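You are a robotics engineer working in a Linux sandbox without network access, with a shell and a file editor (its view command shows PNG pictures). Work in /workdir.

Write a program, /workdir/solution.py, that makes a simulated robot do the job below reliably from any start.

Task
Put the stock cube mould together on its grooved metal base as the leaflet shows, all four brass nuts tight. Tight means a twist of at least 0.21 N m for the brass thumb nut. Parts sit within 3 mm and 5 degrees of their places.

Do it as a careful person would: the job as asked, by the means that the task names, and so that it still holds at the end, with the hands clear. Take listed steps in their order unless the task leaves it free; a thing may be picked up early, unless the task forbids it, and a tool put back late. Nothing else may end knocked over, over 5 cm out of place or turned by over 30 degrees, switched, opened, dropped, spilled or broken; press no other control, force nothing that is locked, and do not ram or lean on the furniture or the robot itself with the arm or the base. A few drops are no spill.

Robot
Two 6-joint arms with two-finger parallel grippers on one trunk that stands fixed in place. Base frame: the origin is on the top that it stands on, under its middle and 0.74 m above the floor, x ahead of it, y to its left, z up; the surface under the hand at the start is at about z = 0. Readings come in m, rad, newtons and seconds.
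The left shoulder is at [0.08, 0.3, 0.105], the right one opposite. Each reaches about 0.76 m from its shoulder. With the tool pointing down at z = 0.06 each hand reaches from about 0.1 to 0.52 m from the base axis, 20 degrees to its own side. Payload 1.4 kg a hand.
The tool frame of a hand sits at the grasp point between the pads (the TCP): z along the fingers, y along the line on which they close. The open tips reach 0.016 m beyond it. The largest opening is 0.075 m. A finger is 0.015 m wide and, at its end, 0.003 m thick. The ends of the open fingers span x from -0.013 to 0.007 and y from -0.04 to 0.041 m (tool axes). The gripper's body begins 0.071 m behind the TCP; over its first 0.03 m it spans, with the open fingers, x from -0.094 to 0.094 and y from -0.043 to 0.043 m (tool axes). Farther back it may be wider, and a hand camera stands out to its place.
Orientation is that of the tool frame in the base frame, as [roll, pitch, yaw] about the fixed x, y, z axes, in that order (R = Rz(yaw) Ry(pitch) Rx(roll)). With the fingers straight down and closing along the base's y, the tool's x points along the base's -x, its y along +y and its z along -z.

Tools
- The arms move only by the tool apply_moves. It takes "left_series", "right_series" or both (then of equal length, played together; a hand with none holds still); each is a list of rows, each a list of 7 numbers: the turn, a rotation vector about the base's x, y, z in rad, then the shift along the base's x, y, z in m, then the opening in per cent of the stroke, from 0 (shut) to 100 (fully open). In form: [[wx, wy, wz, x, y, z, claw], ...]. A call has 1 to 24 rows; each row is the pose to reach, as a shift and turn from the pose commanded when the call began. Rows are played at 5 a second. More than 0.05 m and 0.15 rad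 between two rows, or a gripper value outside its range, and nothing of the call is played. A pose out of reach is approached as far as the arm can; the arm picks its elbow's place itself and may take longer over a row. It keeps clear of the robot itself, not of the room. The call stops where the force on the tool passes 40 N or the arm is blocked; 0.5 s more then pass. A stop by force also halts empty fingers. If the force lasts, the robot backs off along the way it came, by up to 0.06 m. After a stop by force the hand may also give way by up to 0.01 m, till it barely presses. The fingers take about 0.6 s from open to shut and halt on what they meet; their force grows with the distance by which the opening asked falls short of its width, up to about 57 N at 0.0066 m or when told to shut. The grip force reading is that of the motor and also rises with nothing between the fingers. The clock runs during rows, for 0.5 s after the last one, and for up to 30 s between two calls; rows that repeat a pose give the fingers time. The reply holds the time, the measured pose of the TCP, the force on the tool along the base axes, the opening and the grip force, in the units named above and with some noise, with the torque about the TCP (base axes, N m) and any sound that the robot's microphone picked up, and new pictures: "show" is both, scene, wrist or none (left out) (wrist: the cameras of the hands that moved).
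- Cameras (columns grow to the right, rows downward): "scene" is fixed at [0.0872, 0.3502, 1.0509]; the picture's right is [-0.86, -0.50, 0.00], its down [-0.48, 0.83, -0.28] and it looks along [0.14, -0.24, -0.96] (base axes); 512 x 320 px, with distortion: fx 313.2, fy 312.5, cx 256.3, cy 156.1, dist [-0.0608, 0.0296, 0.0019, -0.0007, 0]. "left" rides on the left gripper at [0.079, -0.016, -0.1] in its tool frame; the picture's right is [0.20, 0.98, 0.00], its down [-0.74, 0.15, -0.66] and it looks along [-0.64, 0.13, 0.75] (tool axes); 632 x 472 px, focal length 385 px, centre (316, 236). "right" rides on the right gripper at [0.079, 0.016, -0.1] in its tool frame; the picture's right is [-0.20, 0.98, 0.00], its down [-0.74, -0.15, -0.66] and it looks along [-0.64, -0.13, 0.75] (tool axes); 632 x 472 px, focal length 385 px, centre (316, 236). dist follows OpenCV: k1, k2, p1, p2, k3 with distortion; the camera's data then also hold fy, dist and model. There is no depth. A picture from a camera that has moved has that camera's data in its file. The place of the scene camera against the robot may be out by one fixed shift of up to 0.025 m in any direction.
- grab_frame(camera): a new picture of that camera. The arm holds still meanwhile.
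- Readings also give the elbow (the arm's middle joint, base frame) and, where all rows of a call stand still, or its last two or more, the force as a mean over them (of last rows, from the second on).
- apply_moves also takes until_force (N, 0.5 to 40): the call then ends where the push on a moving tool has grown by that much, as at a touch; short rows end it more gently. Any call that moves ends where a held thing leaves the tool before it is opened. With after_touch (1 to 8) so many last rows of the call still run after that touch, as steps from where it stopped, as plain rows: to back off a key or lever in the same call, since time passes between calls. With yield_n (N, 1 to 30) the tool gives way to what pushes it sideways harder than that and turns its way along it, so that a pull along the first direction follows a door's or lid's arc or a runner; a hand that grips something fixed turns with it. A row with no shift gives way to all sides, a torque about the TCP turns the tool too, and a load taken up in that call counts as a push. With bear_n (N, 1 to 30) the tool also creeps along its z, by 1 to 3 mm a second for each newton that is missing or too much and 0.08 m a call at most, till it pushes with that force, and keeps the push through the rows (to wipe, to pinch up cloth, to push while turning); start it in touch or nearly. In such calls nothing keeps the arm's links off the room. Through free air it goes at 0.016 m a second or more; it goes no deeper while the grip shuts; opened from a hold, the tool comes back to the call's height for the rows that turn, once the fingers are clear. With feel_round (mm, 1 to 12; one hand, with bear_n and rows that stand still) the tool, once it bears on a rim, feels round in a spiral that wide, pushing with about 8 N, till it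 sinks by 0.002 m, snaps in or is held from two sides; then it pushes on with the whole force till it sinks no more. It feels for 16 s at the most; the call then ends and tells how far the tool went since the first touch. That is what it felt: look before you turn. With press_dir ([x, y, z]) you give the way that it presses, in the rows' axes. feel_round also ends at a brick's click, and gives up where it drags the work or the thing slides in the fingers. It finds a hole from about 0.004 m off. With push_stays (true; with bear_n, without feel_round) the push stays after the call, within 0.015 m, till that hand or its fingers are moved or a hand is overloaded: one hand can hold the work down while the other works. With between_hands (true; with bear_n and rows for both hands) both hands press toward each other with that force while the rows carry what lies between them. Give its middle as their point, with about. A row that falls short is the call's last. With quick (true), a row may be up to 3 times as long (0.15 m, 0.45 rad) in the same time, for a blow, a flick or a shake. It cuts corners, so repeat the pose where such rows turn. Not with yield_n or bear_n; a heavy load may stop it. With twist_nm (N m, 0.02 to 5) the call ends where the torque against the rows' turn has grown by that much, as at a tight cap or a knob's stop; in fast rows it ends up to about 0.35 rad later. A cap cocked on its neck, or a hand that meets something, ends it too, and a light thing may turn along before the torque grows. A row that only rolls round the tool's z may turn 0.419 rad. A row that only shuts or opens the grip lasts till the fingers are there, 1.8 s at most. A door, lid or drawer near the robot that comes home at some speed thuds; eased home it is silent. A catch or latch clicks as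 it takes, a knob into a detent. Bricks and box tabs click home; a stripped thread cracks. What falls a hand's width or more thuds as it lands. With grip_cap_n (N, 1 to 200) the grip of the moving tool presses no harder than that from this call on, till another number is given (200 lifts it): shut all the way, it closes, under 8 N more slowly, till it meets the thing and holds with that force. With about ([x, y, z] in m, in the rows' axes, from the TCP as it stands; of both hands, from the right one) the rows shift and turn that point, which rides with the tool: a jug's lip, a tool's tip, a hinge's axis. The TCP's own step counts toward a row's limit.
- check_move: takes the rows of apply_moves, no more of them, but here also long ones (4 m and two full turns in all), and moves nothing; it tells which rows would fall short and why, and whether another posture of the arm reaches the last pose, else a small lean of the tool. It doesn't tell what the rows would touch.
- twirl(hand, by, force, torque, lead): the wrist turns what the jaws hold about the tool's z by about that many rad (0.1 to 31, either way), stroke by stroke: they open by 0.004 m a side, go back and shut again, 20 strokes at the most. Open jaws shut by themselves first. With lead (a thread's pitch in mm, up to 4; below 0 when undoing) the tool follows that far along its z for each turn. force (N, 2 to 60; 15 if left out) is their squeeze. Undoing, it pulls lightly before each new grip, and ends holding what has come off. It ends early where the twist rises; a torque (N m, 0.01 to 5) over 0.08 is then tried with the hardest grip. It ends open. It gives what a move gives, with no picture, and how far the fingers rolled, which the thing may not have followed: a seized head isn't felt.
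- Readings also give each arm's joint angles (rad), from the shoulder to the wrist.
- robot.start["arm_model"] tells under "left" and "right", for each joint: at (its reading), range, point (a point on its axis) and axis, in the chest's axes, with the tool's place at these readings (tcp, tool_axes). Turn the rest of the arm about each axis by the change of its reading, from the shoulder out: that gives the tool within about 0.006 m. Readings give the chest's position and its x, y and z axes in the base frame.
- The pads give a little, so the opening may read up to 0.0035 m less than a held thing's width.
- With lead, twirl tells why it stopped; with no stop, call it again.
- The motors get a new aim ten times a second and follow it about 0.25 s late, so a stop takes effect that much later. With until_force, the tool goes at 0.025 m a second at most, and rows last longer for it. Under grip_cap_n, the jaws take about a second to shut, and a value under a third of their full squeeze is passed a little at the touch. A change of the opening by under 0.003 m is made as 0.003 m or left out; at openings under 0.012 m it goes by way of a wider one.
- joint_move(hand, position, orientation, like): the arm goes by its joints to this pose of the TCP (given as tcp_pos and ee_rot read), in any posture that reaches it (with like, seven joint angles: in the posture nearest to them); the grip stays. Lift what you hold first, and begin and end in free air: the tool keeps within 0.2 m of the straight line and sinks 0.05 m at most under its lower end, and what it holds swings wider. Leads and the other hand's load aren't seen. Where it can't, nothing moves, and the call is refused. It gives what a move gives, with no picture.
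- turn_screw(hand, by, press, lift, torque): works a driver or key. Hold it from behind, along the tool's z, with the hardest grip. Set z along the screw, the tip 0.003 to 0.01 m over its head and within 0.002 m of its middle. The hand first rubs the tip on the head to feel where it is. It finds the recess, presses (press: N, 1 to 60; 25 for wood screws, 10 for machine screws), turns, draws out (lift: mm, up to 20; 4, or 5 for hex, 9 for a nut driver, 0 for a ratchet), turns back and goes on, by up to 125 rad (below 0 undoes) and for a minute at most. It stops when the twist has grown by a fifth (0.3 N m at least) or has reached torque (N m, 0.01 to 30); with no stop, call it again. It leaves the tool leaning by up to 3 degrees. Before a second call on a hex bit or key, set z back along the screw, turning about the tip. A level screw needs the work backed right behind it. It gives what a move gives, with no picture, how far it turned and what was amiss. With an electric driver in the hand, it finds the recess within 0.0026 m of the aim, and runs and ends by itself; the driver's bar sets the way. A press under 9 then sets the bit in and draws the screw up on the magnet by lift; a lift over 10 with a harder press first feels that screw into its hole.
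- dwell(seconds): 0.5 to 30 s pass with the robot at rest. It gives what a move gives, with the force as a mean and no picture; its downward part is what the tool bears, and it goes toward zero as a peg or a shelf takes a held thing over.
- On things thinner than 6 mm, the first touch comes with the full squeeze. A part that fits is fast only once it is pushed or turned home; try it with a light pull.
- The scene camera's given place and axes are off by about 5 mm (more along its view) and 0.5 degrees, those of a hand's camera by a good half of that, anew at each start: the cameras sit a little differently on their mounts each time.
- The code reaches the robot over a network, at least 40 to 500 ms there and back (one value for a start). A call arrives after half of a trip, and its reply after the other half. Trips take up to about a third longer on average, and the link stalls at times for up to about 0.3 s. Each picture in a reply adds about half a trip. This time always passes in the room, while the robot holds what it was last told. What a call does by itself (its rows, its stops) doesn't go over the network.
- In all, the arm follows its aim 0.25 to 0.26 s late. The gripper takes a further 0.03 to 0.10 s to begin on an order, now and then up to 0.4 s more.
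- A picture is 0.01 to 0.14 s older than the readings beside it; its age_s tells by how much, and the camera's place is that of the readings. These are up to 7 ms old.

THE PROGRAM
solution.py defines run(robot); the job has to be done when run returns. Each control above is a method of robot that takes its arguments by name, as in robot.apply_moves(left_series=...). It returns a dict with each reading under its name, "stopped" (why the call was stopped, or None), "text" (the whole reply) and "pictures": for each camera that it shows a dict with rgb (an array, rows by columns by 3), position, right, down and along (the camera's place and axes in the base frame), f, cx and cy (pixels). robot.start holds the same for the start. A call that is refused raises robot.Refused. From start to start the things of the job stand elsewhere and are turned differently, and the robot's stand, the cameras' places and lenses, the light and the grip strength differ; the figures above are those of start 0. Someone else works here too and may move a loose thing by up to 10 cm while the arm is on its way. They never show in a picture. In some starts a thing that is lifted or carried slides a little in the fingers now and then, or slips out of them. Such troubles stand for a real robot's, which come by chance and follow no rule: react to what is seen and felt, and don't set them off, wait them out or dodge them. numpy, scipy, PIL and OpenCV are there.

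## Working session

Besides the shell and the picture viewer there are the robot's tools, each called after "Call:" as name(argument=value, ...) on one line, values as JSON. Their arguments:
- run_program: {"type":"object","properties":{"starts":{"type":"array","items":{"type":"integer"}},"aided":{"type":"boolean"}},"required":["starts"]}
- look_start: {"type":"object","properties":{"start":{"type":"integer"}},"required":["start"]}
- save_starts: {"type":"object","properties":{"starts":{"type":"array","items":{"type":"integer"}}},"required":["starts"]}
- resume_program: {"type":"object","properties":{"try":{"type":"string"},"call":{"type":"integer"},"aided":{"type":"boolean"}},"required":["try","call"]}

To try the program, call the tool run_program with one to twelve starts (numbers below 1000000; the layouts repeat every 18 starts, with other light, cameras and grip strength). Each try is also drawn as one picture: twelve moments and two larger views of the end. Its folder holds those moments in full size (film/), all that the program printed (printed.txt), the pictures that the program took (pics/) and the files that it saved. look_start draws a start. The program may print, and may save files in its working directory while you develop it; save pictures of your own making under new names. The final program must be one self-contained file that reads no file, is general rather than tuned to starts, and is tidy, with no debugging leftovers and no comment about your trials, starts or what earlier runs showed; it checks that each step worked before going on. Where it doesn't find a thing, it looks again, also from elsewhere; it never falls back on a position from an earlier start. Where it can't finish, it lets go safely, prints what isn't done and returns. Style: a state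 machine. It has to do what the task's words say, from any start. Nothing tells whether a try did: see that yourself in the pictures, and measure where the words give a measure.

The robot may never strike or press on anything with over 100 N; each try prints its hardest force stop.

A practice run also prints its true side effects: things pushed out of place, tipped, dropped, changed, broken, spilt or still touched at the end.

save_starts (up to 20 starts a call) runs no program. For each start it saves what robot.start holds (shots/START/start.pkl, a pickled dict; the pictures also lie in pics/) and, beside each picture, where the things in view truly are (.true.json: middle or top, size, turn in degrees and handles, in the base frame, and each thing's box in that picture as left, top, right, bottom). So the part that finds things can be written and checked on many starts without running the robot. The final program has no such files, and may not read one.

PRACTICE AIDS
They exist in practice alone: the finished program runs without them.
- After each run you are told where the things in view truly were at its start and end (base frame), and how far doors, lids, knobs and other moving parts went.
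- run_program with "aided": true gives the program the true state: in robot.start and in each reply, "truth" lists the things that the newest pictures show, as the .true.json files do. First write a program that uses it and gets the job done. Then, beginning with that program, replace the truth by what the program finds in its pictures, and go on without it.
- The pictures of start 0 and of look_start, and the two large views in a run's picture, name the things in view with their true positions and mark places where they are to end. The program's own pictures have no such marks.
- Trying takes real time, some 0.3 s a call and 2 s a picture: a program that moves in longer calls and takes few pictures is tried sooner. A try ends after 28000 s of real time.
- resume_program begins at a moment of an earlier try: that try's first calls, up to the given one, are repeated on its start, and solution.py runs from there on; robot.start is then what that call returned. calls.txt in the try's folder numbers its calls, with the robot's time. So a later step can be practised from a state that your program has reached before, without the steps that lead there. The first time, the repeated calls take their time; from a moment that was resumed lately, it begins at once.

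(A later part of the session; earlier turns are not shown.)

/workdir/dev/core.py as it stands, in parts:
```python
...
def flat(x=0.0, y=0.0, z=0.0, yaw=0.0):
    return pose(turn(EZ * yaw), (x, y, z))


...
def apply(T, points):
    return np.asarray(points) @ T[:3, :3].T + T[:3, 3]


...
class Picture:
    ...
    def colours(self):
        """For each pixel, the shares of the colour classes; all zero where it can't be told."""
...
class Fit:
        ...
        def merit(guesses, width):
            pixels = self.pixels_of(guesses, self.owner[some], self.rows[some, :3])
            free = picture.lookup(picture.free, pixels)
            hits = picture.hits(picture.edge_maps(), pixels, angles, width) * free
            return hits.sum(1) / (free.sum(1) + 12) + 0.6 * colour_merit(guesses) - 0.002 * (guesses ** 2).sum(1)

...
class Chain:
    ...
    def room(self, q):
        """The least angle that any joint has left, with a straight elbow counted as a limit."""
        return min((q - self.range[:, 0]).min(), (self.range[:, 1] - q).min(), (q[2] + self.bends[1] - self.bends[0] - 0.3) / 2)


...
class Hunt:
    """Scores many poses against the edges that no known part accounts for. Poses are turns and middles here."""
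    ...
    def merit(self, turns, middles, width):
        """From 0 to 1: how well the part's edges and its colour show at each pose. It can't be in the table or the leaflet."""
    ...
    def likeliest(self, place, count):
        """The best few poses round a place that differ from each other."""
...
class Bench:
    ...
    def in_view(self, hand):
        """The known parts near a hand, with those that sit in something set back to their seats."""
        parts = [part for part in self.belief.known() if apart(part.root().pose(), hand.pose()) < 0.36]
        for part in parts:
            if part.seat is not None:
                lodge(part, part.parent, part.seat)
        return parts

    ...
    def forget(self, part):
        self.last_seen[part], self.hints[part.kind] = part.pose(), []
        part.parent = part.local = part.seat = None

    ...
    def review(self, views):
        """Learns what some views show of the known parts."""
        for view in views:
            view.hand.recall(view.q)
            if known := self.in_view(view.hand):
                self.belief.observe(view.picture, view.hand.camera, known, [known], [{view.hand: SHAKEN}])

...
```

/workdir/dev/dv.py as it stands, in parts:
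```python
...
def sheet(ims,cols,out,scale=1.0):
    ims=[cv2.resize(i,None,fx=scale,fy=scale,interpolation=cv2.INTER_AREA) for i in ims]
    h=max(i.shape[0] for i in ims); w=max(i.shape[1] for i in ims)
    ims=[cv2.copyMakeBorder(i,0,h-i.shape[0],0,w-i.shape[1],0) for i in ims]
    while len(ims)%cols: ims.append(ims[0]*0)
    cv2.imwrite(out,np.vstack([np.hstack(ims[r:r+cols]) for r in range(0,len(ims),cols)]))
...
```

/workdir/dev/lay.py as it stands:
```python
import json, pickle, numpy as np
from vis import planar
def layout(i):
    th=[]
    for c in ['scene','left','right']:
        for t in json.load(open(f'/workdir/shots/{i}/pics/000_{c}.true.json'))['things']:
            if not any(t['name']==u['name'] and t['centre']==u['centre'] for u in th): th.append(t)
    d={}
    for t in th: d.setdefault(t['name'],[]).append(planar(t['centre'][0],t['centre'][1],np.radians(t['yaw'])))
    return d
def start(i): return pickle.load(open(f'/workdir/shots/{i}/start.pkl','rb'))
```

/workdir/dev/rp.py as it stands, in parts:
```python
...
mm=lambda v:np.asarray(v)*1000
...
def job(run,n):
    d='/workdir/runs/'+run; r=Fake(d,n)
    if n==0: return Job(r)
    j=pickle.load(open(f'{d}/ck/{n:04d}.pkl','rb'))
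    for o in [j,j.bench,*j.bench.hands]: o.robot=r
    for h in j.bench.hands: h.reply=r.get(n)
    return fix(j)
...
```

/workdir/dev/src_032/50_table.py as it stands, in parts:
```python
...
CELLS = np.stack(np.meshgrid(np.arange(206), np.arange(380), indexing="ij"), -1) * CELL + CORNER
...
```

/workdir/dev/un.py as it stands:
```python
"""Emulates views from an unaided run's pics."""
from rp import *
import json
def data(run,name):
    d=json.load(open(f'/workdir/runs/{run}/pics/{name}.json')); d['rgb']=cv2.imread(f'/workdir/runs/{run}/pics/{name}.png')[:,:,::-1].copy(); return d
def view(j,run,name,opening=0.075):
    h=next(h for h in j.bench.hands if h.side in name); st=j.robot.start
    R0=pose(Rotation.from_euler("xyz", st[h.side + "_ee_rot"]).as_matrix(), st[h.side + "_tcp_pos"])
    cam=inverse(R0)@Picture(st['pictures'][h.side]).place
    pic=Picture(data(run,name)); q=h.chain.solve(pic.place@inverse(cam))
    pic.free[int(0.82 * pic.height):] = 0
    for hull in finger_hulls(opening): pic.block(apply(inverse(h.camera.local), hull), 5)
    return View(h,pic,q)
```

```bash
cd /workdir; cat src/50_table.py; sed -n 96,125p src/20_picture.py; cd dev; cat > u2.py <<'E'
from un import *
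j=job('033_start365',57); b=j.bench
H=b.room.heights; print(H.shape,CELLS[0,0],CELLS[-1,-1])
im=cv2.applyColorMap(np.uint8(np.clip(H/0.12,0,1)*255),cv2.COLORMAP_JET); im=cv2.resize(im,None,fx=3,fy=3,interpolation=0)
s=cv2.resize(cv2.imread('/workdir/runs/032_start365/pics/091_scene.png'),None,fx=1.7,fy=1.7)
sheet([im,s],2,'/tmp/m.jpg')
E
python3 u2.py
```

```text
# ----------------------------------------------------------------------------------------------
# The table seen from above: where parts seem to lie, and where there is room
# ----------------------------------------------------------------------------------------------

CELL = 0.004
CORNER = np.array([-0.12, -0.76])
CELLS = np.stack(np.meshgrid(np.arange(206), np.arange(380), indexing="ij"), -1) * CELL + CORNER
# For each thing that lies on the table: how many there are, and how much of it each colour may cover.
LOOKS = {"base": (1, {GREY: 1.0, DARK: 0.15}), "lid": (1, {GREEN: 1.0}),
         "cross rack": (1, {ORANGE: 0.8, WOOD: 0.55, BRASS: 0.3}), "long rack": (1, {WOOD: 0.7, GREY: 0.5, DARK: 0.25}),
         "bar": (2, {WOOD: 1.0, ORANGE: 0.5}), "nut": (4, {BRASS: 1.0, ORANGE: 0.3, WOOD: 0.3})}


def overhead(picture, eye, height):
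    """The picture's colour shares on a level plane; zero where it doesn't see that plane well."""
    points = np.dstack([CELLS, np.full(CELLS.shape[:2], height)])
    local = apply(inverse(eye), points)
    steep = (local[..., 2] > 0.05) & (np.linalg.norm(CELLS - eye[:2, 3], axis=2) < 2.4 * eye[2, 3])
    return (picture.lookup(picture.colours(), picture.pixels(local)) * steep[..., None]).astype(np.float32)


def stencils(kind, yaw, cell):
    """Weights for the cells that a part covers and for those round it."""
    length, width, height = SHAPES[kind].size
    count = int((np.hypot(length, width) / 2 + 0.025) / cell)
    offsets = np.stack(np.meshgrid(*[np.arange(-count, count + 1) * cell] * 2, indexing="ij"), -1) @ turn(EZ * yaw)[:2, :2]
    if kind == "nut":
        outside = np.linalg.norm(offsets, axis=2) - NUT_RADIUS
    else:
        outside = (np.abs(offsets) - (length / 2, width / 2)).max(2)
    inner, outer = np.clip(-outside / CELL, 0, 1), np.clip(2 - np.abs(outside - 0.008 - height / 3) / CELL, 0, 1)
    return (inner / inner.sum()).astype(np.float32), (outer / outer.sum()).astype(np.float32)


def sightings(picture, eye, kind, caps):
    """Where things of a kind seem to lie: their merits and poses, the best first."""
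    scale = 1 if kind in ("bar", "nut") else 2
    shares, cells = (cv2.resize(layers, None, fx=1 / scale, fy=1 / scale, interpolation=cv2.INTER_LINEAR)
                     for layers in (overhead(picture, eye, 0.7 * SHAPES[kind].size[2]), CELLS))
    own = shares[..., list(caps)]
    if (own.sum(2) > 0.5).sum() < 6:
        return []
    seen = shares.sum(2)
    rows, columns = (slice(max(0, k.min() - 12), k.max() + 12) for k in np.nonzero(seen))
    inside = np.dstack([seen, own])[rows, columns]
    outside = np.dstack([seen, seen - shares[..., TABLE] + 2 * own.sum(2)])[rows, columns]
    yaws = np.linspace(0, np.pi, {"nut": 1, "bar": 36}.get(kind, 24), endpoint=False)
    merits = []
    for yaw in yaws:
        inner, outer = (cv2.filter2D(layers, -1, stencil, borderType=cv2.BORDER_CONSTANT)
                        for layers, stencil in zip((inside, outside), stencils(kind, yaw, scale * CELL)))
        cover = np.minimum(inner[..., 1:] / (0.85 * inner[..., :1] + 0.15), list(caps.values())).sum(2)
        merits.append(cover - (outer[..., 1] / 3 + 0.15 * (1 - outer[..., 0])) / (0.85 * outer[..., 0] + 0.15))
    merit, best = np.max(merits, 0), np.argmax(merits, 0)
    cells, found = cells[rows, columns], []
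    while merit.max() > 0.4 and len(found) < LOOKS[kind][0] + 2:
        at = np.unravel_index(merit.argmax(), merit.shape)
        place = flat(*cells[at], 0, yaws[best[at]])
        found.append((float(merit[at]), place))
        local = np.abs((cells - cells[at]) @ place[:2, :2])
        merit[(local < np.array(SHAPES[kind].size[:2]) / 2 + 0.012).all(2)] = 0
    return found


def cells_of(points):
    return tuple(np.clip(((points[:, :2] - CORNER) / CELL).round().astype(int), 0, np.array(CELLS.shape[:2]) - 1).T)


def disc(radius):
    return cv2.getStructuringElement(cv2.MORPH_ELLIPSE, (2 * int(radius / CELL) + 1,) * 2)


class Room:
    """What is in the way: the parts, the robot's own posts, and whatever didn't look like bare table."""

    def __init__(self, belief, hands):
        self.belief = belief
        self.feet = [hand.chain.foot[:2] for hand in hands]
        self.bare = np.zeros(CELLS.shape[:2], np.uint8)
        self.covered, self.heights = self.bare.copy(), np.zeros(CELLS.shape[:2])

    def chart(self, views):
        """Maps the table from pictures and their eyes. Unknown things, such as the leaflet, count as steep hills."""
        for part in filter(Frame.on_table, self.belief.parts):
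            local = np.abs((CELLS - part.pose()[:2, 3]) @ part.pose()[:2, :2])
            self.covered |= (local < np.array(part.shape.size[:2]) / 2).all(2)
        for picture, eye in views:
            self.bare |= cv2.morphologyEx(np.uint8(overhead(picture, eye, 0.0)[..., TABLE] > 0.5), cv2.MORPH_OPEN, disc(0.008))
        self.bare = cv2.morphologyEx(self.bare | self.covered, cv2.MORPH_CLOSE, disc(0.008))
        level = self.bare | cv2.dilate(self.covered, disc(0.02))
        for foot in self.feet:
            level |= np.linalg.norm(CELLS - foot, axis=2) < 0.2
        self.heights = np.minimum(2 * CELL * cv2.distanceTransform(1 - level, cv2.DIST_L2, 3), 0.3)

    def clearance(self, points, ignore=()):
        """The least distance from some points to anything but the table and the parts to ignore."""
        heights = self.heights[cells_of(points)]
        from_mast = np.hypot(points[:, 0] + 0.45 * np.maximum(points[:, 2] - 0.1, 0), points[:, 1])
        gaps = [0.05, np.where(heights > 0.015, (points[:, 2] - heights) / 2, 1).min(), from_mast.min() - 0.055]
        gaps += [np.maximum(np.linalg.norm(points[:, :2] - foot, axis=1) - 0.055, points[:, 2] - 0.08).min() for foot in self.feet]
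        for part in self.belief.known():
            if part not in ignore:
                local = apply(inverse(part.pose()), points)
                solids = part.shape.solids
                near = ((local > solids[:, 0].min(0) - 0.025) & (local < solids[:, 1].max(0) + 0.025)).all(1)
                if near.any():
                    gaps.append(part.shape.gap(local[near]).min())
        return min(gaps)

    def vacant(self, part, T):
        """Whether a part could lie at T with some room round it."""
        outline = apply(T, part.shape.outline())
        around = np.vstack([outline + shift for shift in 0.012 * np.array([EX, -EX, EY, -EY])])
        return self.bare[cells_of(around)].all() and self.clearance(outline, [part]) > 0.02
    def edge_maps(self):
        if self._edge_maps is None:
            self._edge_maps = self.edge_distances()
        return self._edge_maps

    def hits(self, distances, pixels, angles, width):
        """From 0 to 1: how near these pixels are to edges whose normals have these angles."""
        u = np.clip(pixels[..., 0], 0, self.width - 1).round().astype(int)
        v = np.clip(pixels[..., 1], 0, self.height - 1).round().astype(int)
        return np.exp(distances[v, u, np.round(angles * 12 / np.pi).astype(int) % 12] / (-4 * width))

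    def colours(self):
        """For each pixel, the shares of the colour classes; all zero where it can't be told."""
        if self._colours is None:
            log = np.log(cv2.GaussianBlur(self.rgb.astype(np.float32), (0, 0), 0.6) + 6)
            chroma = np.stack([log[..., 0] - log[..., 1], log[..., 2] - log[..., 1]], -1)
            light = log.mean(2)
            table = np.array(COLOURS[TABLE][:2])
            cast, level = table, np.median(light)
            blue = (np.linalg.norm(chroma - table, axis=2) < 0.15) & (self.free > 0)
            if blue.mean() > 0.04:
                cast, level = np.median(chroma[blue], 0), np.median(light[blue])
            chroma -= np.clip(0.7 * (cast - table), -0.06, 0.06).astype(np.float32)
            cost = np.stack([np.linalg.norm(chroma - np.float32(c[:2]), axis=2) / c[2] for c in COLOURS.values()], -1)
            share = 1 / (1 + cost ** 2) ** 3
            share /= share.sum(2, keepdims=True)
            dark = np.clip((level - 0.25 - light) / 0.25, 0, 1) * (share[..., GREY] + 0.5 * share[..., TABLE])
            share = np.concatenate([share * (1 - dark[..., None]), dark[..., None]], 2)
            self._colours = (share * self.free[..., None]).astype(np.float16)
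        return self._colours
(206, 380) [-0.1 -0.8] [0.7 0.8]
```

View /tmp/m.jpg

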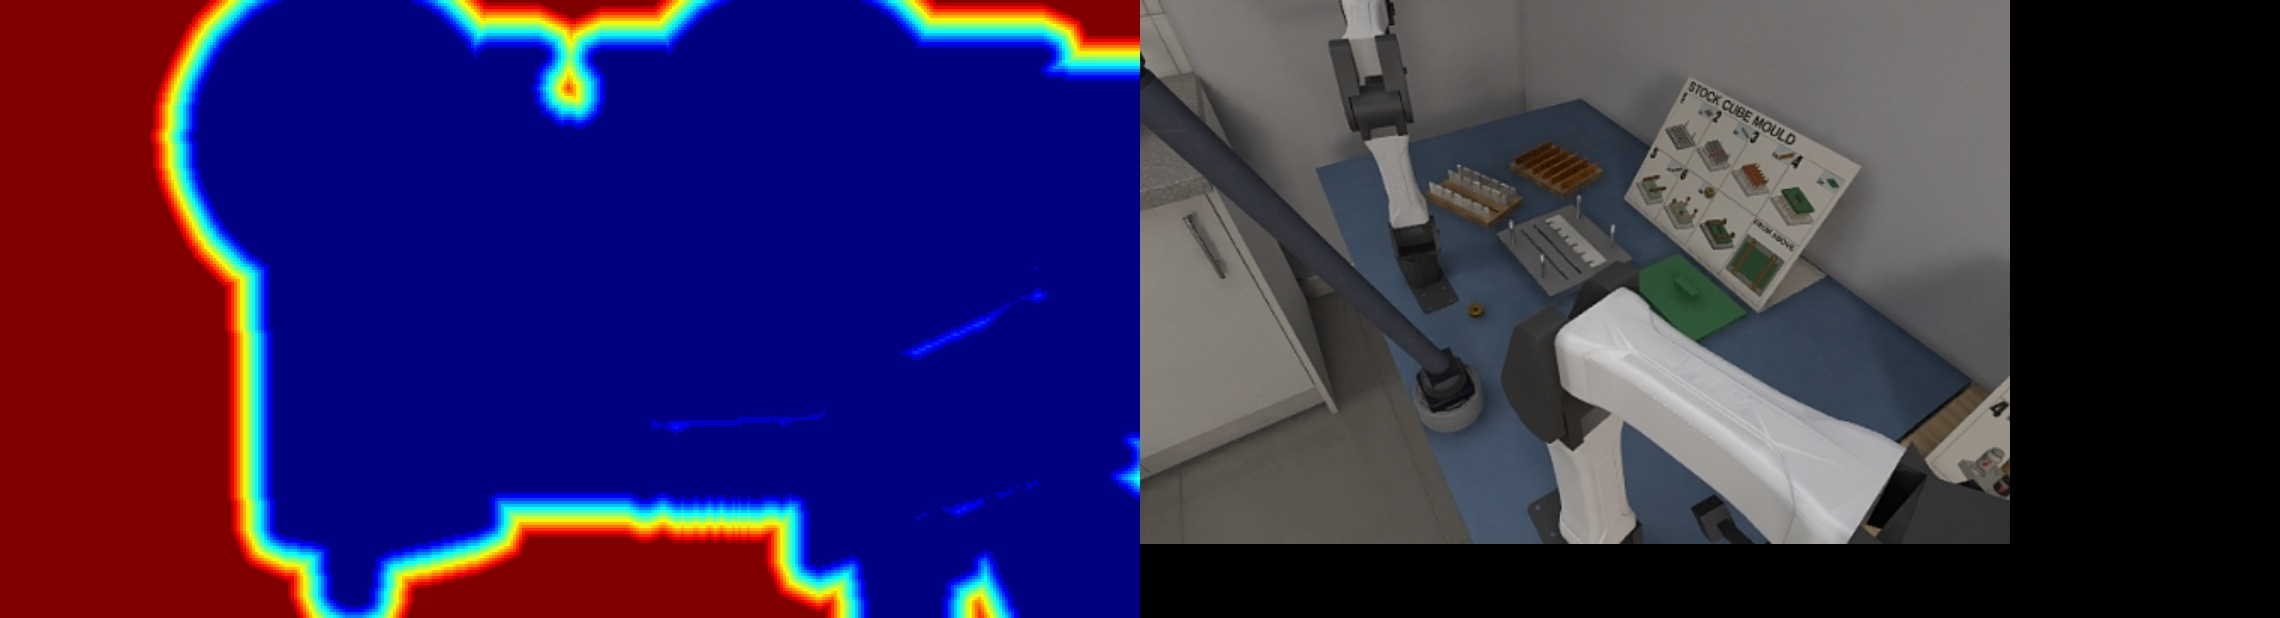

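```bash
cd /workdir/dev; ls; cat > u3.py <<'E'
from un import *
j=job('033_start365',57)
b=j.bench; h=b.hands[0]; p=h.held; b.forget(p); h.held=None
R='032_start365'
vs=[view(j,R,n+'_left') for n in('094','097','099')]
b.review(vs)
hunt=Hunt(b.room,p.shape)
for v in vs:
    b.review([v]); hunt.add(v.picture,v.hand.camera,b.in_view(v.hand))
og=hunt.open_ground.copy(); hunt.open_ground[CELLS[...,0]>0.45]=0
F=hunt.likeliest(flat(0.375,0.24),6)
for T in F: print(mm(apply(T,hunt.middle)),T[:3,0]*100,T[:3,2]*100,[round(float(hunt.merit(T[None,:3,:3],apply(T,[hunt.middle]),w)[0]),2) for w in (7,3,2)])
ims=[]
for pic,into,d in hunt.shots:
    im=pic.rgb[:,:,::-1].copy(); im[d.min(2)==0]=(0,0,255); ims.append(im)
for pic,into,d in hunt.shots:
    ims.append(cv2.cvtColor(np.uint8(255*pic.colours()[...,GREY].astype('f')),cv2.COLOR_GRAY2BGR))
sheet(ims,3,'/tmp/m.jpg')
E
OMP_NUM_THREADS=1 python3 u3.py
```

```text
__pycache__
a.png
af.py
arm_028_start220.pkl
arm_028_start222.pkl
arm_028_start223.pkl
arm_028_start226.pkl
arm_028_start232.pkl
arm_028_start233.pkl
arm_031_start314.pkl
arm_031_start316.pkl
b.png
bar.pkl
bar.png
base.pkl
base.png
bench.py
build.py
coll.pkl
core.py
crack.pkl
crack.png
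db.py
dbg.py
drop.py
drops.py
dv.py
ed.py
es.py
ex.py
exp.py
ext.py
f1.py
fitarm.py
geo.py
h_left.png
h_scene.png
hs.py
ins.py
kin.py
lay.py
lead.py
lg.sh
lid.pkl
lid.png
lid.py
lid2.py
lid3.py
lid4.py
lid5.py
lid6.py
lid7.py
lrack.pkl
lrack.png
m0.png
m1.png
meet.py
mk.sh
mkbench.py
mont.py
montage.py
ms.py
n13.py
nf.py
pb.py
pd.py
pf.py
pg.py
ph.py
pl.py
pq.py
pr.py
pr2.py
pr3.py
pr4.py
pr5.py
pr6.py
pr7.py
pr8.py
probe.py
probe2.py
probes_48213623.pkl
probes_48806254.pkl
prof.py
rc.py
reach.py
rec.py
rh.py
rp.py
sets.pkl
sh.py
sl.py
sl2.py
smoke.py
src_020
src_022
src_025
src_026
src_028
src_031
src_032
sv.py
t1.py
t2.py
t3.py
t4.py
t5.py
t6.py
t7.py
t8.py
t9.py
truths.py
tw.py
u1.py
u2.py
u3.py
u4.py
u5.py
u6.py
un.py
unused.py
v1.py
v2.py
vis.py
w1.py
w10.py
w2.py
w3.py
w4.py
w5.py
w6.py
w7.py
w8.py
w9.py
[347.8 218.5  24.9] [  4.1 -99.9   2.1] [-89.   -4.6 -45.4] [0.67, 0.5, 0.42]
[353.9 219.2  19. ] [   0.7 -100.     1.5] [-86.1  -1.3 -50.8] [0.65, 0.49, 0.42]
[350.4 218.4  21.4] [ -0.8 100.   -2.3] [-99.9  -0.8  -3.7] [0.64, 0.47, 0.38]
[345.8 218.3  31. ] [-0.7 99.7 -7.2] [-78.4  -5.  -61.8] [0.64, 0.46, 0.38]
[349.2 248.8  24.9] [  3.5 -99.9  -1.7] [-86.   -2.1 -50.9] [0.58, 0.44, 0.37]
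[392.4 227.2  26. ] [  5.5 -99.8  -2.3] [91.9  4.2 39.1] [0.53, 0.42, 0.36]
```

View /tmp/m.jpg

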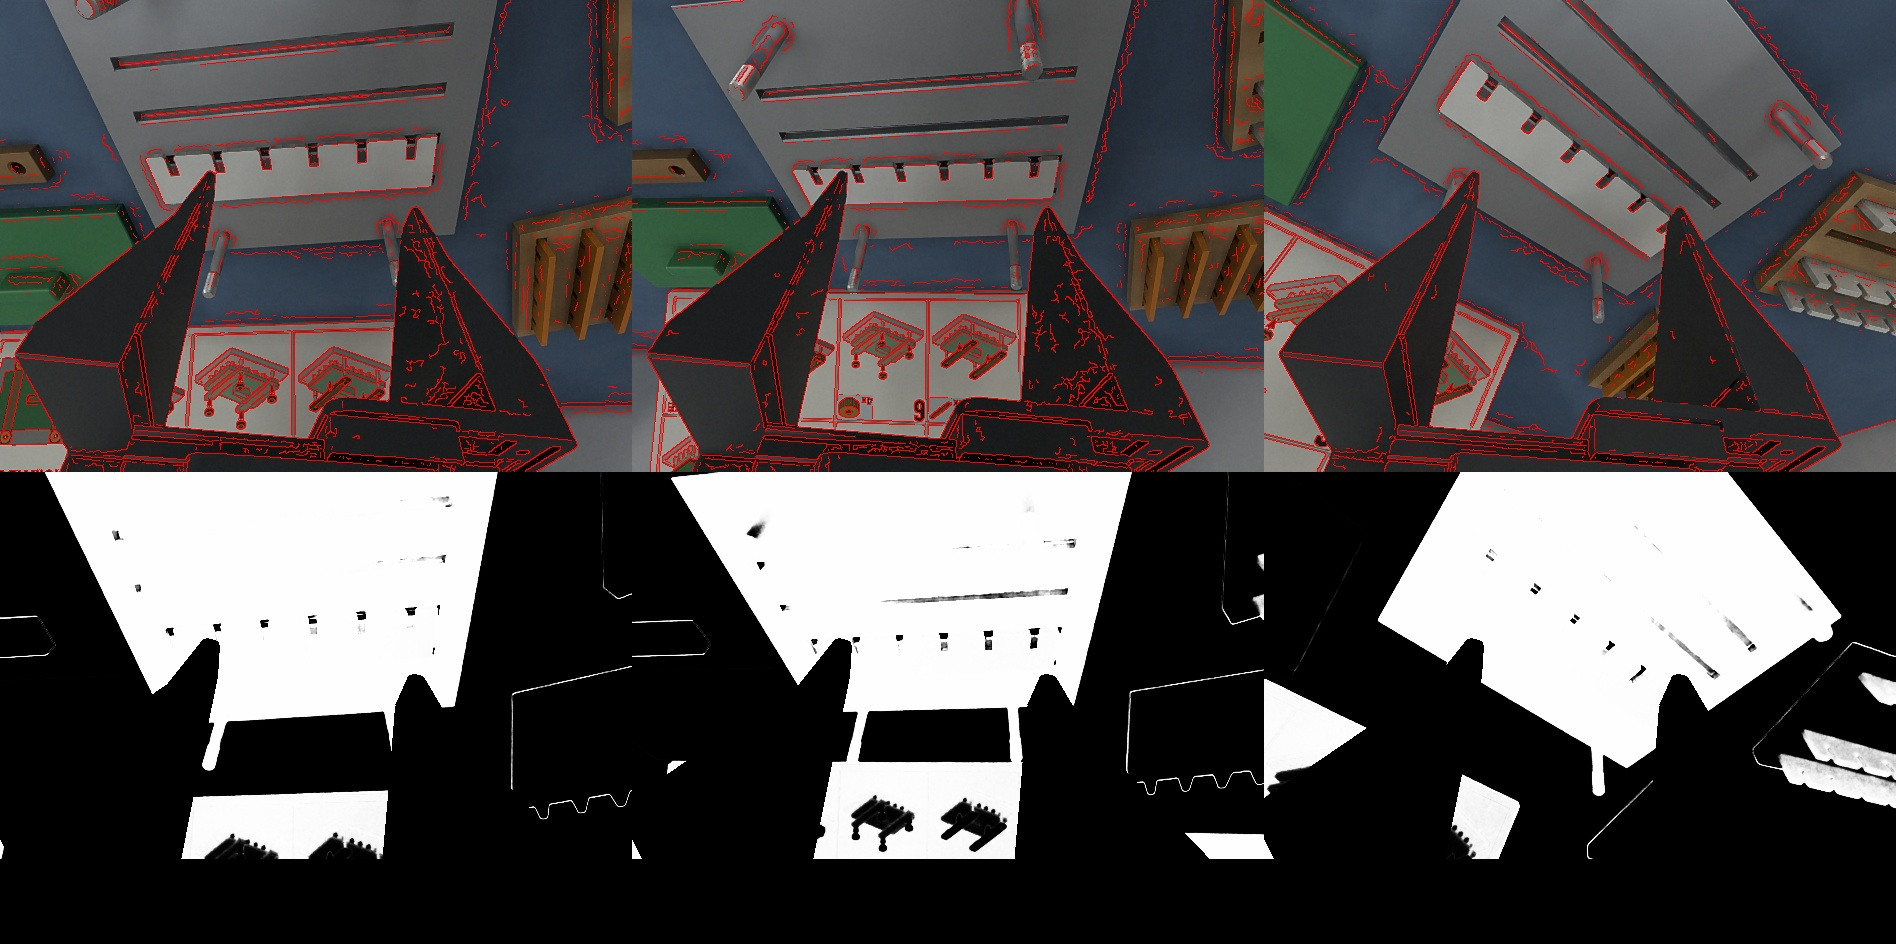

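```bash
cd /workdir/dev; head -50 drops.py; echo ------; head -40 hs.py; echo -----; cat drop.py | head -60; grep -l HUNT ../runs/*/dbg.txt | xargs grep -c "HUNT"
```

```text
import sys; sys.path.insert(0,'/workdir/dev')
import rec,glob,numpy as np
for d in sorted(glob.glob('/workdir/runs/'+sys.argv[1])):
    try: L=rec.load(d)
    except FileNotFoundError: continue
    for n,name,kw,r,dt in L:
        if 'left the tool' in str(r.get('stopped')):
            s='left' if 'left_series' in kw else 'right'; p=np.array(r[s+'_tcp_pos'])
            print(d[-11:],n,r['clock'],r['stopped'][:20],len(kw[s+'_series']),p,r[s+'_opening'],[k for k in r if k not in L[0][3]])
            for m in range(n,min(n+12,len(L))):
                t=[t for t in L[m][3].get('truth',[]) if L[m][3].get('pictures') and np.linalg.norm(t['centre'][:2]-p[:2])<.03]
                if t: print('   ',m,[(u['name'],u['centre'],u['tilt']) for u in t]); break
------
import re,glob,sys
for d in sorted(glob.glob('/workdir/runs/'+sys.argv[1])):
    c=[]
    for l in open(d+'/dbg.txt'):
        if ' cand ' in l:
            w=l.split(); ms=[x.split(':') for x in w[5:w.index('mid')]]; ev=sum(int(a)*(float(b)-.45) for a,b in ms); c.append((float(w[2]),round(ev),w[4],' '.join(w[5:w.index('mid')])))
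        elif ' HUNT ' in l:
            b=max(c); m=re.search(r'mid \[([^]]*)\] x \[([^]]*)\] z \[([^]]*)\]',l); t=re.search(r'TRUTH \[([^]]*)\].*tilt (\d+)',l)
            print(d[-3:],l.split()[0],re.search(r'HUNT (\w\w)',l)[1],'%.0f'%b[0],*b[1:],'|',m and 'z%s zz%s'%(m[1].split()[2],m[3].split()[2]),t and 'T%s/%s'%(t[1].split()[2],t[2])); c=[]
-----
"""Development: lets parts fall on purpose."""
import dbg, core
from dbg import *
from lay import layout
class D: left={}; rnd=None; at=None; count=collections.Counter(); times={}
_follow=Hand.follow
def follow(s,path,claws=None,pushes=None,**k):
    j=G.job; caller=sys._getframe(1).f_code.co_name
    if not(s.held and j.state=='carry' and D.at==caller): return _follow(s,path,claws,pushes,**k)
    D.at=None; r=D.rnd; n=r.integers(len(path)//3,len(path))+1; path=list(path[:n]); claws=[s.claw]*n
    if caller=='swing' and s.pose_at(path[-1])[2,3]>0.1 and s.held.kind in('nut','bar'):
        T=s.pose_at(path[-1])
        for _ in range(20):
            with contextlib.suppress(OutOfReach):
                path.append(s.posture(raised(T,.02)@pose(turn(EX*r.uniform(-1,1)),0))); claws.append(0); break
    claws[-1]=min(100,100*(s.grip.width+0.012)/STROKE); log('INJECT',name(s.held),caller,n)
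    _follow(s,path,claws); raise Setback('a held thing left the tool')
Hand.follow=follow
_carry=Job.carry
def carry(s):
    p=s.plan.part; D.at=None
    if D.count[p]<D.times.get(p.kind,0) and s.plan.target.seat: D.count[p]+=1; D.at='trace' if D.rnd.random()<.25 else 'swing'
    return _carry(s)
Job.carry=carry
_give=Job.give_up
def give_up(s):
    b=s.bench; log('ABANDON'); print('ABANDON',s.kind)
    bad=[p for p in b.things[s.kind] if p.seat is None and not p.on_table()]
    if b.held() or not bad: return _give(s)
    for p in bad: b.things[s.kind].remove(p); b.belief.parts.remove(p); LEAFLET[s.kind][:]=[x for x in LEAFLET[s.kind] if x is not b.open_seats(s.kind)[-1].local]
    for h in b.unparked: b.retreat(h)
    return 'progress'
Job.give_up=give_up
def main(robot,modes,limit):
    c=[t['centre'] for t in robot.start['truth'] if t['name']=='mould base'][0]
    i=min(range(18),key=lambda i:np.linalg.norm(layout(i)['mould base'][0][:2,3]-c[:2])); mode=modes[i]
    D.rnd=np.random.default_rng(int(robot.start['pictures']['scene']['rgb'].sum())); dbg.LIMIT=limit; core.PATIENCE=6
    if mode=='slats': D.times={'long slat':1,'cross slat':1}
    if mode=='cross': D.times={'cross slat':1,'lid':1}
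    if mode=='rest':
        D.times={'lid':1,'bar':1,'nut':1}; del LEAFLET['long slat'],LEAFLET['cross slat']
        for k in('lid','bar'): LEAFLET[k][:]=[raised(T,-0.021) for T in LEAFLET[k]]; GATES[k]+=0.021
    if mode=='nuts':
        D.times={'nut':2}
        for k in list(LEAFLET)[:-1]: del LEAFLET[k]
    print(i,mode); dbg.main(robot,stop=lambda j:j.state=='screw')
../runs/025_start108/dbg.txt:7
../runs/025_start109/dbg.txt:10
../runs/025_start110/dbg.txt:5
../runs/025_start111/dbg.txt:9
../runs/025_start112/dbg.txt:4
../runs/025_start113/dbg.txt:9
../runs/025_start114/dbg.txt:10
../runs/025_start115/dbg.txt:2
../runs/025_start119/dbg.txt:9
../runs/025_start121/dbg.txt:7
../runs/025_start122/dbg.txt:6
../runs/025_start123/dbg.txt:6
../runs/027_start187/dbg.txt:2
../runs/027_start190/dbg.txt:1
../runs/027_start195/dbg.txt:12
../runs/028_start195/dbg.txt:1
../runs/028_start220/dbg.txt:3
../runs/028_start222/dbg.txt:1
../runs/028_start226/dbg.txt:2
../runs/031_start306/dbg.txt:1
../runs/031_start309/dbg.txt:1
```

```bash
cd /workdir/dev; cat rh.py; ls ../runs/025_start108; grep -h "HUNT\|STATE search" ../runs/025_start109/dbg.txt | cut -c1-150
```

```text
"""offline: replays the hunts of a run on its own pictures. rh.py run"""
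import sys,re,glob; sys.path.insert(0,'/workdir/dev')
from rp import *
run=sys.argv[1]; only=[int(a) for a in sys.argv[2:]]; ck=None
for l in open(f'/workdir/runs/{run}/dbg.txt'):
    if m:=re.search(r'^\[(\d+)\] STATE search',l): ck=int(m[1])
    m=re.search(r'^\[(\d+)\] HUNT [a-z ]*#(\d+) \[([^]]*)\]',l)
    if not m or only and int(m[1]) not in only: continue
    j=job(run,ck); b=j.bench; r=j.robot; n=int(m[1]); part=b.belief.parts[int(m[2])]; place=flat(*np.array(m[3].split(),float)/1000)
    ns=[k for k in range(ck,n+1) if set(r.L[k][3].get('pictures') or ())&set(SIDES)][-3:]; views=[]
    for k in ns:
        rep=r.get(k); h=b.hands[SIDES.index(next(iter(rep['pictures'])))]; r.n=k-1; views.append(b.view(h))
    b.review(views); c=[]; so=b.belief.settle_on
    def settle_on(options,attempt,least=0.0):
        def a(o):
            v=attempt(o); c.append((round(v),round(tilt_of(part.local),1),round(1000*apply(part.local,part.shape.edges[:,:3])[:,2].min(),1))); return v
        return so(options,a,least)
    b.belief.settle_on=settle_on
    lead=b.hunt(views,part,place)
    d=lambda T:f'{mm(apply(T,EZ*part.shape.size[2]/2))} tilt {tilt_of(T):.1f}'
    print(run,n,part.kind,'NEW',d(part.pose()) if part.local is not None else 'lead '+d(lead) if lead is not None else None,[tuple(map(float,x)) for x in sorted(c)[::-1][:4]])
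    print('      OLD',re.sub(r' +',' ',l[m.end():].strip())[:200],flush=True)
calls.txt
ck
dbg.txt
film.png
im
ov
printed.txt
solution.py
[47] STATE search 255s
[59] HUNT long slat#12 [221.9 112. ] 61s ('mid [225.7 106.4  30. ] x [-19.2  98.1  -0. ] z [ -0.  -0. 100.]', 'base', False, 'TRUTH [0.227, 0.102, 0.0
[77] STATE search 398s
[89] HUNT long slat#11 [266.5 123.1] 33s ('mid [253.3 111.   36.6] x [-20.8  97.8   0.1] z [ -1.9  -0.5 100. ]', None, False, 'TRUTH [0.254, 0.105, 0.
[131] STATE search 572s
[139] HUNT long slat#13 [266.6 392.9] 50s ('mid [248.7 416.5  25.1] x [11.7 99.3  0. ] z [ -0.  -0. 100.]', 'long rack', False, 'TRUTH [0.257, 0.409, 
[152] STATE search 678s
[161] HUNT long slat#10 [335.  329.3] 79s ('mid [358.9 325.2  18. ] x [ 6.8 99.8  0. ] z [  0.   0. 100.]', None, True, 'TRUTH [0.363, 0.318, 0.018] i
[197] STATE search 920s
[205] HUNT long slat#13 [270.8 387. ] 64s ('mid [250.3 415.9  25.3] x [11.7 99.3  0. ] z [ -0.  -0. 100.]', 'long rack', False, 'TRUTH [0.258, 0.409, 
[211] STATE search 1033s
[220] HUNT long slat#13 [252.9 403.9] 47s ('mid [250.3 415.9  25.3] x [11.7 99.3  0. ] z [ -0.1  -0.  100. ]', 'long rack', False, 'TRUTH [0.258, 0.40
[226] STATE search 1128s
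[234] HUNT long slat#13 [243.7 410.5] 28s ('mid [249.9 415.9  25.4] x [11.6 99.3  0.1] z [ -0.1  -0.1 100. ]', 'long rack', False, 'TRUTH [0.258, 0.40
[242] STATE search 1200s
[250] HUNT long slat#13 [250.  397.1] 13s ('mid [249.9 415.8  25.4] x [11.6 99.3  0.1] z [ -0.1  -0.1 100. ]', 'long rack', False, 'TRUTH [0.258, 0.40
[257] STATE search 1251s
[266] HUNT long slat#13 [283.3 405.1] 28s ('mid [249.8 415.9  25.4] x [11.6 99.3  0.1] z [ -0.1  -0.1 100. ]', 'long rack', False, 'TRUTH [0.258, 0.40
[272] STATE search 1319s
[281] HUNT long slat#13 [227.4 417.9] 28s ('mid [249.7 415.9  25.5] x [11.7 99.3  0.1] z [ -0.1  -0.1 100. ]', 'long rack', False, 'TRUTH [0.258, 0.40
```

```bash
cd /workdir; sed -n 10,48p src/20_picture.py; cat src/60_plan.py
```

```text
class Picture:
    def __init__(self, data):
        self.rgb = np.ascontiguousarray(data["rgb"])
        self.height, self.width = self.rgb.shape[:2]
        self.focal = np.array([data["f"], data.get("fy", data["f"])], float)
        self.centre = np.array([data["cx"], data["cy"]], float) - 0.5
        self.dist = None if data.get("dist") is None else np.array(data["dist"], float)
        self.place = pose(orthonormal(np.array([data["right"], data["down"], data["along"]], float).T), data["position"])
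        self.log = np.log(cv2.GaussianBlur(self.rgb.astype(np.float32), (0, 0), 0.7) + 12)
        self.free = np.ones((self.height, self.width), np.uint8)
        self._colours = self._edge_maps = None

    def pixels(self, points):
        xy = points[..., :2] / np.maximum(points[..., 2:], 1e-3)
        if self.dist is not None:
            k1, k2, p1, p2, k3 = self.dist[:5]
            x, y = xy[..., 0], xy[..., 1]
            r = np.minimum(x * x + y * y, 2.0)
            scale = 1 + r * (k1 + r * (k2 + r * k3))
            xy = np.stack([x * scale + 2 * p1 * x * y + p2 * (r + 2 * x * x),
                           y * scale + p1 * (r + 2 * y * y) + 2 * p2 * x * y], -1)
        return xy * self.focal + self.centre

    def lookup(self, image, pixels, outside=0):
        """Values of an image at these pixels."""
        u, v = np.clip(pixels[..., 0], -9, 9999).round().astype(int), np.clip(pixels[..., 1], -9, 9999).round().astype(int)
        inside = (u >= 2) & (v >= 2) & (u < self.width - 2) & (v < self.height - 2)
        values = image[v * inside, u * inside]
        return np.where(inside.reshape(inside.shape + (1,) * (image.ndim - 2)), values, outside)

    def block(self, points, margin):
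        """Takes the outline of these points (camera axes) out of the picture."""
        hull = cv2.convexHull(np.clip(self.pixels(points), -3000, 3000).astype(np.int32))
        cv2.fillConvexPoly(self.free, hull, 0)
        cv2.polylines(self.free, [hull], True, 0, 2 * margin)

    def project(self, points, directions):


# ----------------------------------------------------------------------------------------------
# Choosing the hand, the grip and the way
# ----------------------------------------------------------------------------------------------

TILTS = np.r_[0:0.65:0.1, -0.2, -0.4, -0.6]
YAWS = np.arange(12) * np.pi / 6
ON_ITS_SIDE = -EX * np.pi / 2
BEARABLE, FEASIBLE = 4.0, 8.0
STAND_OFF = 0.1


class Grip:
    """A way to hold a part. Tips is the pose of the finger tips on it, with z toward where the hand comes from."""

    def __init__(self, tips, tilt, width, opening, cost):
        self.tips, self.tilt, self.width, self.opening, self.cost = tips, tilt, width, opening, cost
        self.tool = tips @ tool_down((0, 0, 0), 0, tilt) @ flat(z=-FINGER_TIP)


def grips(tips, places, width, opening, cost=0.0, tilt_cost=0.5, advance=0.0):
    """Grips at places along a part, in all tilts. The tips advance with the tilt where the fingers must fit into a gap."""
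    return [Grip(tips @ flat(place + advance * tilt), tilt, width, opening,
                 cost + max(tilt_cost * tilt, -2 * tilt) + 12 * abs(place)) for place in places for tilt in TILTS]


def side_grips(kind, place, depth):
    """Grips across the height of a part that lies on its side. They take it by an end, to leave room for the other hand."""
    _, width, height = SHAPES[kind].size
    face = pose(turn(-ON_ITS_SIDE), (0, depth - width / 2, height / 2))
    return [grip for yaw in (0, np.pi) for grip in grips(face @ flat(yaw=yaw), (place,), height, height + 0.013, -12 * place, 1.5)]


GRIPS = {"long slat": grips(flat(z=0.020), (0, -0.03, 0.03, -0.06, 0.06), 0.005, 0.018),
         "cross slat": grips(flat(z=0.019), (-0.003, -0.033, 0.027), 0.005, 0.016, tilt_cost=1.2, advance=0.0115),
         "lid": grips(flat(z=0.016), (0,), 0.0155, 0.034) + grips(flat(z=0.016, yaw=np.pi / 2), (0,), 0.047, 0.064, 1.0),
         "bar": grips(flat(z=0.004), (0, -0.025, 0.025, -0.05, 0.05), 0.024, 0.040),
         "nut": grips(flat(z=0.005), (0,), 0.027, 0.042)}
SIDE_GRIPS = {"long slat": side_grips("long slat", 0.06, 0.0045), "cross slat": side_grips("cross slat", 0.052, 0.0045),
              "lid": [], "bar": side_grips("bar", 0.06, 0.016), "nut": []}
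# The height over its seat at which each part is lined up.
GATES = {"long slat": 0.016, "cross slat": 0.034, "lid": 0.012, "bar": 0.030, "nut": 0.010}

# A pose on the base or in a rack, or on the table if the parent is None. Seats are the places of the leaflet.
Target = collections.namedtuple("Target", "parent local seat")
# The grip fits the part once the part's frame is turned by spin. A meeting is the pose at which the other hand offers it.
Plan = collections.namedtuple("Plan", "cost hand part meeting grip spin target")
MEETINGS = [flat(x, y, 0.17, yaw) @ pose(turn(EX * roll), 0)
            for x, y, yaw, roll in itertools.product((0.2, 0.28), (-0.05, 0.05), YAWS, (-1.0, -0.6))]


def where(target):
    return target.local if target.parent is None else target.parent.pose() @ target.local


def cheapest(plans):
    return min(plans, key=lambda plan: plan.cost, default=None)


def upright(T):
    return flat(*T[:3, 3], yaw_of(T))


def attitude(part):
    """The pose in which a part is gripped; a slight lean is put down to the eye."""
    return upright(part.pose()) if part.seat is not None or tilt_of(part.pose()) < 0.06 else part.pose()


class Reach:
    """A hand on a part whose frame is turned by spin to suit it. The site is a target, a meeting, or None for where it is."""

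    def __init__(self, hand, part, site, spin, tool, cost):
        self.hand, self.part, self.site, self.spin, self.tool, self.cost = hand, part, site, spin, tool, cost

    def allowed(self):
        with contextlib.suppress(OutOfReach):
            return self.tool is None or self.hand.leeway(self.hand.solve(self.tool)[0]) > AMPLE or self.hand.can_work_at(self.tool)


class Planner:
    def __init__(self, belief, hands, room):
        self.belief, self.hands, self.room = belief, hands, room
        self.mishaps = []

    def strain(self, hand, T, rise, opening, part, margin=0.04):
        """The cost of working at a tool pose and a little above it: it grows near joint limits and obstacles."""
        if np.linalg.norm(T[:2, 3] - hand.chain.foot[:2]) > 0.66:
            return np.inf
        q, room = hand.solve(T)
        if room > margin:
            room = min(room, hand.solve(raised(T, rise))[1])
        if room <= margin:
            return np.inf
        outside = hand.points(opening)
        points = apply(T, outside)
        if points[:, 2].min() < -0.004:
            return np.inf
        gap, leeway = min(self.room.clearance(points, [part]), points[outside[:, 2] < -0.02, 2].min()), hand.leeway(q)
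        if rise and leeway < 0.06:
            leeway = min(leeway, hand.leeway(hand.solve(raised(T, 0.05))[0]))
        return 0.03 / room + max(np.exp(-gap / 0.004), 1 - gap / 0.0008) + 2.5 * np.exp(-leeway / 0.014)

    def aversion(self, hand, T):
        """The cost of going back to about where something went wrong."""
        twists = [twist_of(inverse(T) @ other) for culprit, other in self.mishaps if culprit is hand]
        return sum(1.5 * np.exp(-np.linalg.norm(twist[:3]) / 0.12 - np.linalg.norm(twist[3:]) / 0.6) for twist in twists)

    def reaches(self, part, sites, rise, ways):
        """For each way (a hand and a grip), the feasible reaches at some sites, which come with the part's pose there."""
        found = collections.defaultdict(list)
        for (hand, grip), (site, T) in itertools.product(ways, sites):
            round_from_above = part.kind == "nut" and np.sin(tilt_of(T)) < 0.3
            for spin in hand.heading_to(T) - yaw_of(T) + np.arange(-1.8, 1.9, 0.45) if round_from_above else (0.0, np.pi):
                tool = T @ flat(yaw=spin) @ grip.tool
                cost = self.strain(hand, tool, rise, grip.opening, part)
                if cost < FEASIBLE:
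                    found[hand, grip].append(Reach(hand, part, site, spin, tool, cost + self.aversion(hand, tool)))
        return found

    def picks(self, part, choice=None):
        if (hand := part.parent) not in self.hands:
            return self.reaches(part, [(None, attitude(part))], 0.02, itertools.product(self.hands, choice or GRIPS[part.kind]))
        if hand.grip in SIDE_GRIPS[part.kind] and not choice:
            return self.takeovers(part, hand, hand.grip)
        return {(hand, hand.grip): [Reach(hand, part, None, 0.0, None, 0.0)]}

    def takeovers(self, part, giver, hold):
        """The reaches with which the other hand can take a part from the giver, each hand staying on its own side."""
        ways = [(hand, grip) for hand in self.hands for grip in GRIPS[part.kind] if hand is not giver and grip.tips[0, 3] > 0.02]
        found = collections.defaultdict(list)
        for meeting in MEETINGS:
            offer = meeting @ hold.tool
            if offer[1, 2] * giver.outward < -0.3 and (cost := self.strain(giver, offer, 0.02, hold.opening, part, 0.1)) < 1:
                for way, reaches in self.reaches(part, [(meeting, meeting)], 0.04, ways).items():
                    for reach in reaches:
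                        gap = np.linalg.norm(apply(reach.tool - offer, (-0.02, 0, -0.052))) - 0.145
                        if gap > 0 and reach.hand.solve(shifted(reach.tool, STAND_OFF * meeting[:3, 2]))[1] > 0.04:
                            reach.cost += cost + np.exp(-gap / 0.015)
                            found[way].append(reach)
        return found

    def places(self, part, targets, ways=None):
        rise = GATES[part.kind] if targets[0].seat else 0.015
        ways = itertools.product(self.hands, GRIPS[part.kind]) if ways is None else ways
        return self.reaches(part, [(target, where(target)) for target in targets], rise, ways)

    @staticmethod
    def join(picks, places, limit=np.inf):
        """The cheapest plan with the same hand and grip at both ends, if there is one under a limit."""
        pairs = [(way[1].cost + pick.cost + place.cost, way, pick, place)
                 for way in picks for pick in picks[way] for place in places.get(way, ())]
        for cost, (hand, grip), pick, place in sorted(pairs, key=lambda pair: pair[0]):
            if cost < limit and pick.allowed and place.allowed:
                target = place.site._replace(local=place.site.local @ flat(yaw=place.spin))
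                return Plan(cost, hand, pick.part, pick.site, grip, pick.spin, target)
        return None

    def slots(self, part):
        """The empty slots that a part fits into."""
        racks = self.belief.known("long rack", part.kind.replace("slat", "rack")) if part.kind.endswith("slat") else []
        return [Target(rack, flat(0, y, RACK_FLOOR), False) for rack in racks for y in rack.shape.slots
                if all(other is rack or abs(y - other.local[1, 3]) > 0.01 for other in self.belief.family(rack))]

    def spots(self, part, yaws, lean=(0, 0, 0)):
        """Targets on the bare table for a part that leans by a turn, those between the arms first."""
        rest = pose(turn(lean), 0)
        rest = raised(rest, -apply(rest, [(0, 0, 0), *part.shape.edges[:, :3]])[:, 2].min())
        points = itertools.product(np.arange(0.14, 0.45, 0.03), np.arange(-0.36, 0.37, 0.03))
        for (x, y), yaw in itertools.product(sorted(points, key=lambda point: np.hypot(point[0] - 0.24, point[1])), yaws):
            if self.room.vacant(part, T := flat(x, y, 0, yaw) @ rest):
                yield Target(None, T, False)

    def stopovers(self, part):
        """Places where a part can be set down upright to be gripped anew."""
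        return self.slots(part) if part.kind.endswith("slat") else self.spots(part, YAWS[:1 if part.kind == "nut" else 6])

    def put_down(self, part, picks):
        """The cheapest plan to one of the first few places within reach. A nut is righted as far as the wrist can rock."""
        if not picks:
            return None
        _, grip = next(iter(picks))
        if grip in SIDE_GRIPS[part.kind]:
            targets = self.spots(part, YAWS, ON_ITS_SIDE)
        elif grip in GRIPS[part.kind]:
            targets = self.stopovers(part)
        else:
            leans = np.maximum(tilt_of(grip.tips) - np.array([1.25, 1.0, 0.6]), 0)
            targets = (target for lean in leans for target in itertools.islice(self.spots(part, YAWS, EY * lean), 300))
        plans = (self.join(picks, self.places(part, [target], picks)) for target in itertools.islice(targets, 1000))
        return cheapest(itertools.islice(filter(None, plans), 12))

    def plan(self, parts, seats):
        """The cheapest way to bring one of the parts to one of the seats, or to a stopover on the way."""
        picks, places = {part: self.picks(part) for part in parts}, self.places(parts[0], seats)
        parts = sorted(parts, key=lambda part: min((pick.cost for some in picks[part].values() for pick in some), default=np.inf))
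        best, first = None, parts[0]
        for part in parts[1:]:
            best = self.join(picks[part], places, best.cost if best else np.inf) or best
        best = self.route(first, picks[first], places, best) if picks[first] else None
        if best or first.parent in self.hands:
            return best
        return self.tumble(first) if first.kind == "nut" else self.salvage(first, places)

    def route(self, part, picks, places, best=None):
        """Improves on the best plan so far, if need be by way of a stopover."""
        best = self.join(picks, places, best.cost if best else np.inf) or best
        if best is None or best.cost > BEARABLE:
            for count, stop in enumerate(itertools.islice(self.stopovers(part), 60)):
                there, limit = self.places(part, [stop]), best.cost - 1 if best else np.inf
                first = self.join(picks, there, limit)
                if first and (second := self.join(there, places, limit - first.cost)):
                    best = first._replace(cost=first.cost + second.cost + 1)
                if best and count >= 10:
                    break
        return best

    def salvage(self, part, places):
        """A plan to pick up a part that lies on its side: for the other hand to take over, or else to lay it between the arms."""
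        picks, plans, tried = self.picks(part, SIDE_GRIPS[part.kind]), [], collections.Counter()
        options = [(grip.cost + reach.cost, hand, grip, reach) for (hand, grip), reaches in picks.items() for reach in reaches]
        for cost, hand, grip, reach in sorted(options, key=lambda option: option[0]):
            tried[hand] += 1
            if tried[hand] <= (4 if plans else 8) and reach.allowed:
                if rest := self.route(part, self.takeovers(part, hand, grip), places):
                    plans.append(Plan(cost + rest.cost, hand, part, None, grip, reach.spin, rest.target))
        return cheapest(plans) or self.put_down(part, picks)

    def tumble(self, nut):
        """A plan to set a fallen nut down turned toward upright. Its y has to be level."""
        tips = flat(z=0.011) @ pose(turn(-EY * tilt_of(nut.pose())), 0) @ flat(z=-0.004)
        choice = [grip for yaw in (0, np.pi) for grip in grips(tips @ flat(yaw=yaw), (0,), 0.027, 0.042)]
        return self.put_down(nut, self.picks(nut, choice))

    def aside(self, part):
        """A plan to set a held part down anywhere safe."""
        return self.put_down(part, self.picks(part, [part.parent.grip]))

    def strokes(self, nut):
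        """The hand, its grip and the run of yaws (clockwise) that turn a nut on its stud farthest at a time."""
        options = []
        for hand, grip in itertools.product(self.hands, GRIPS["nut"]):
            run, heading = [], hand.heading_to(nut.pose())
            cost = 2.5 * abs(grip.tilt) + self.aversion(hand, flat(*nut.pose()[:3, 3], heading) @ grip.tool)
            for yaw in heading + np.arange(2.4, -2.41, -0.1):
                fine = self.strain(hand, flat(*nut.pose()[:3, 3], yaw) @ grip.tool, 0.003, grip.opening, nut, 0.07) < 0.9
                run = run + [yaw] if fine else []
                if len(run) > 6:
                    options.append((min(0.1 * len(run), 3.3) - cost - 0.01 * abs(len(run) - 33), hand, grip, np.array(run)))
        if not options:
            raise Setback("no hand can turn this nut")
        return max(options, key=lambda option: option[0])[1:]
```

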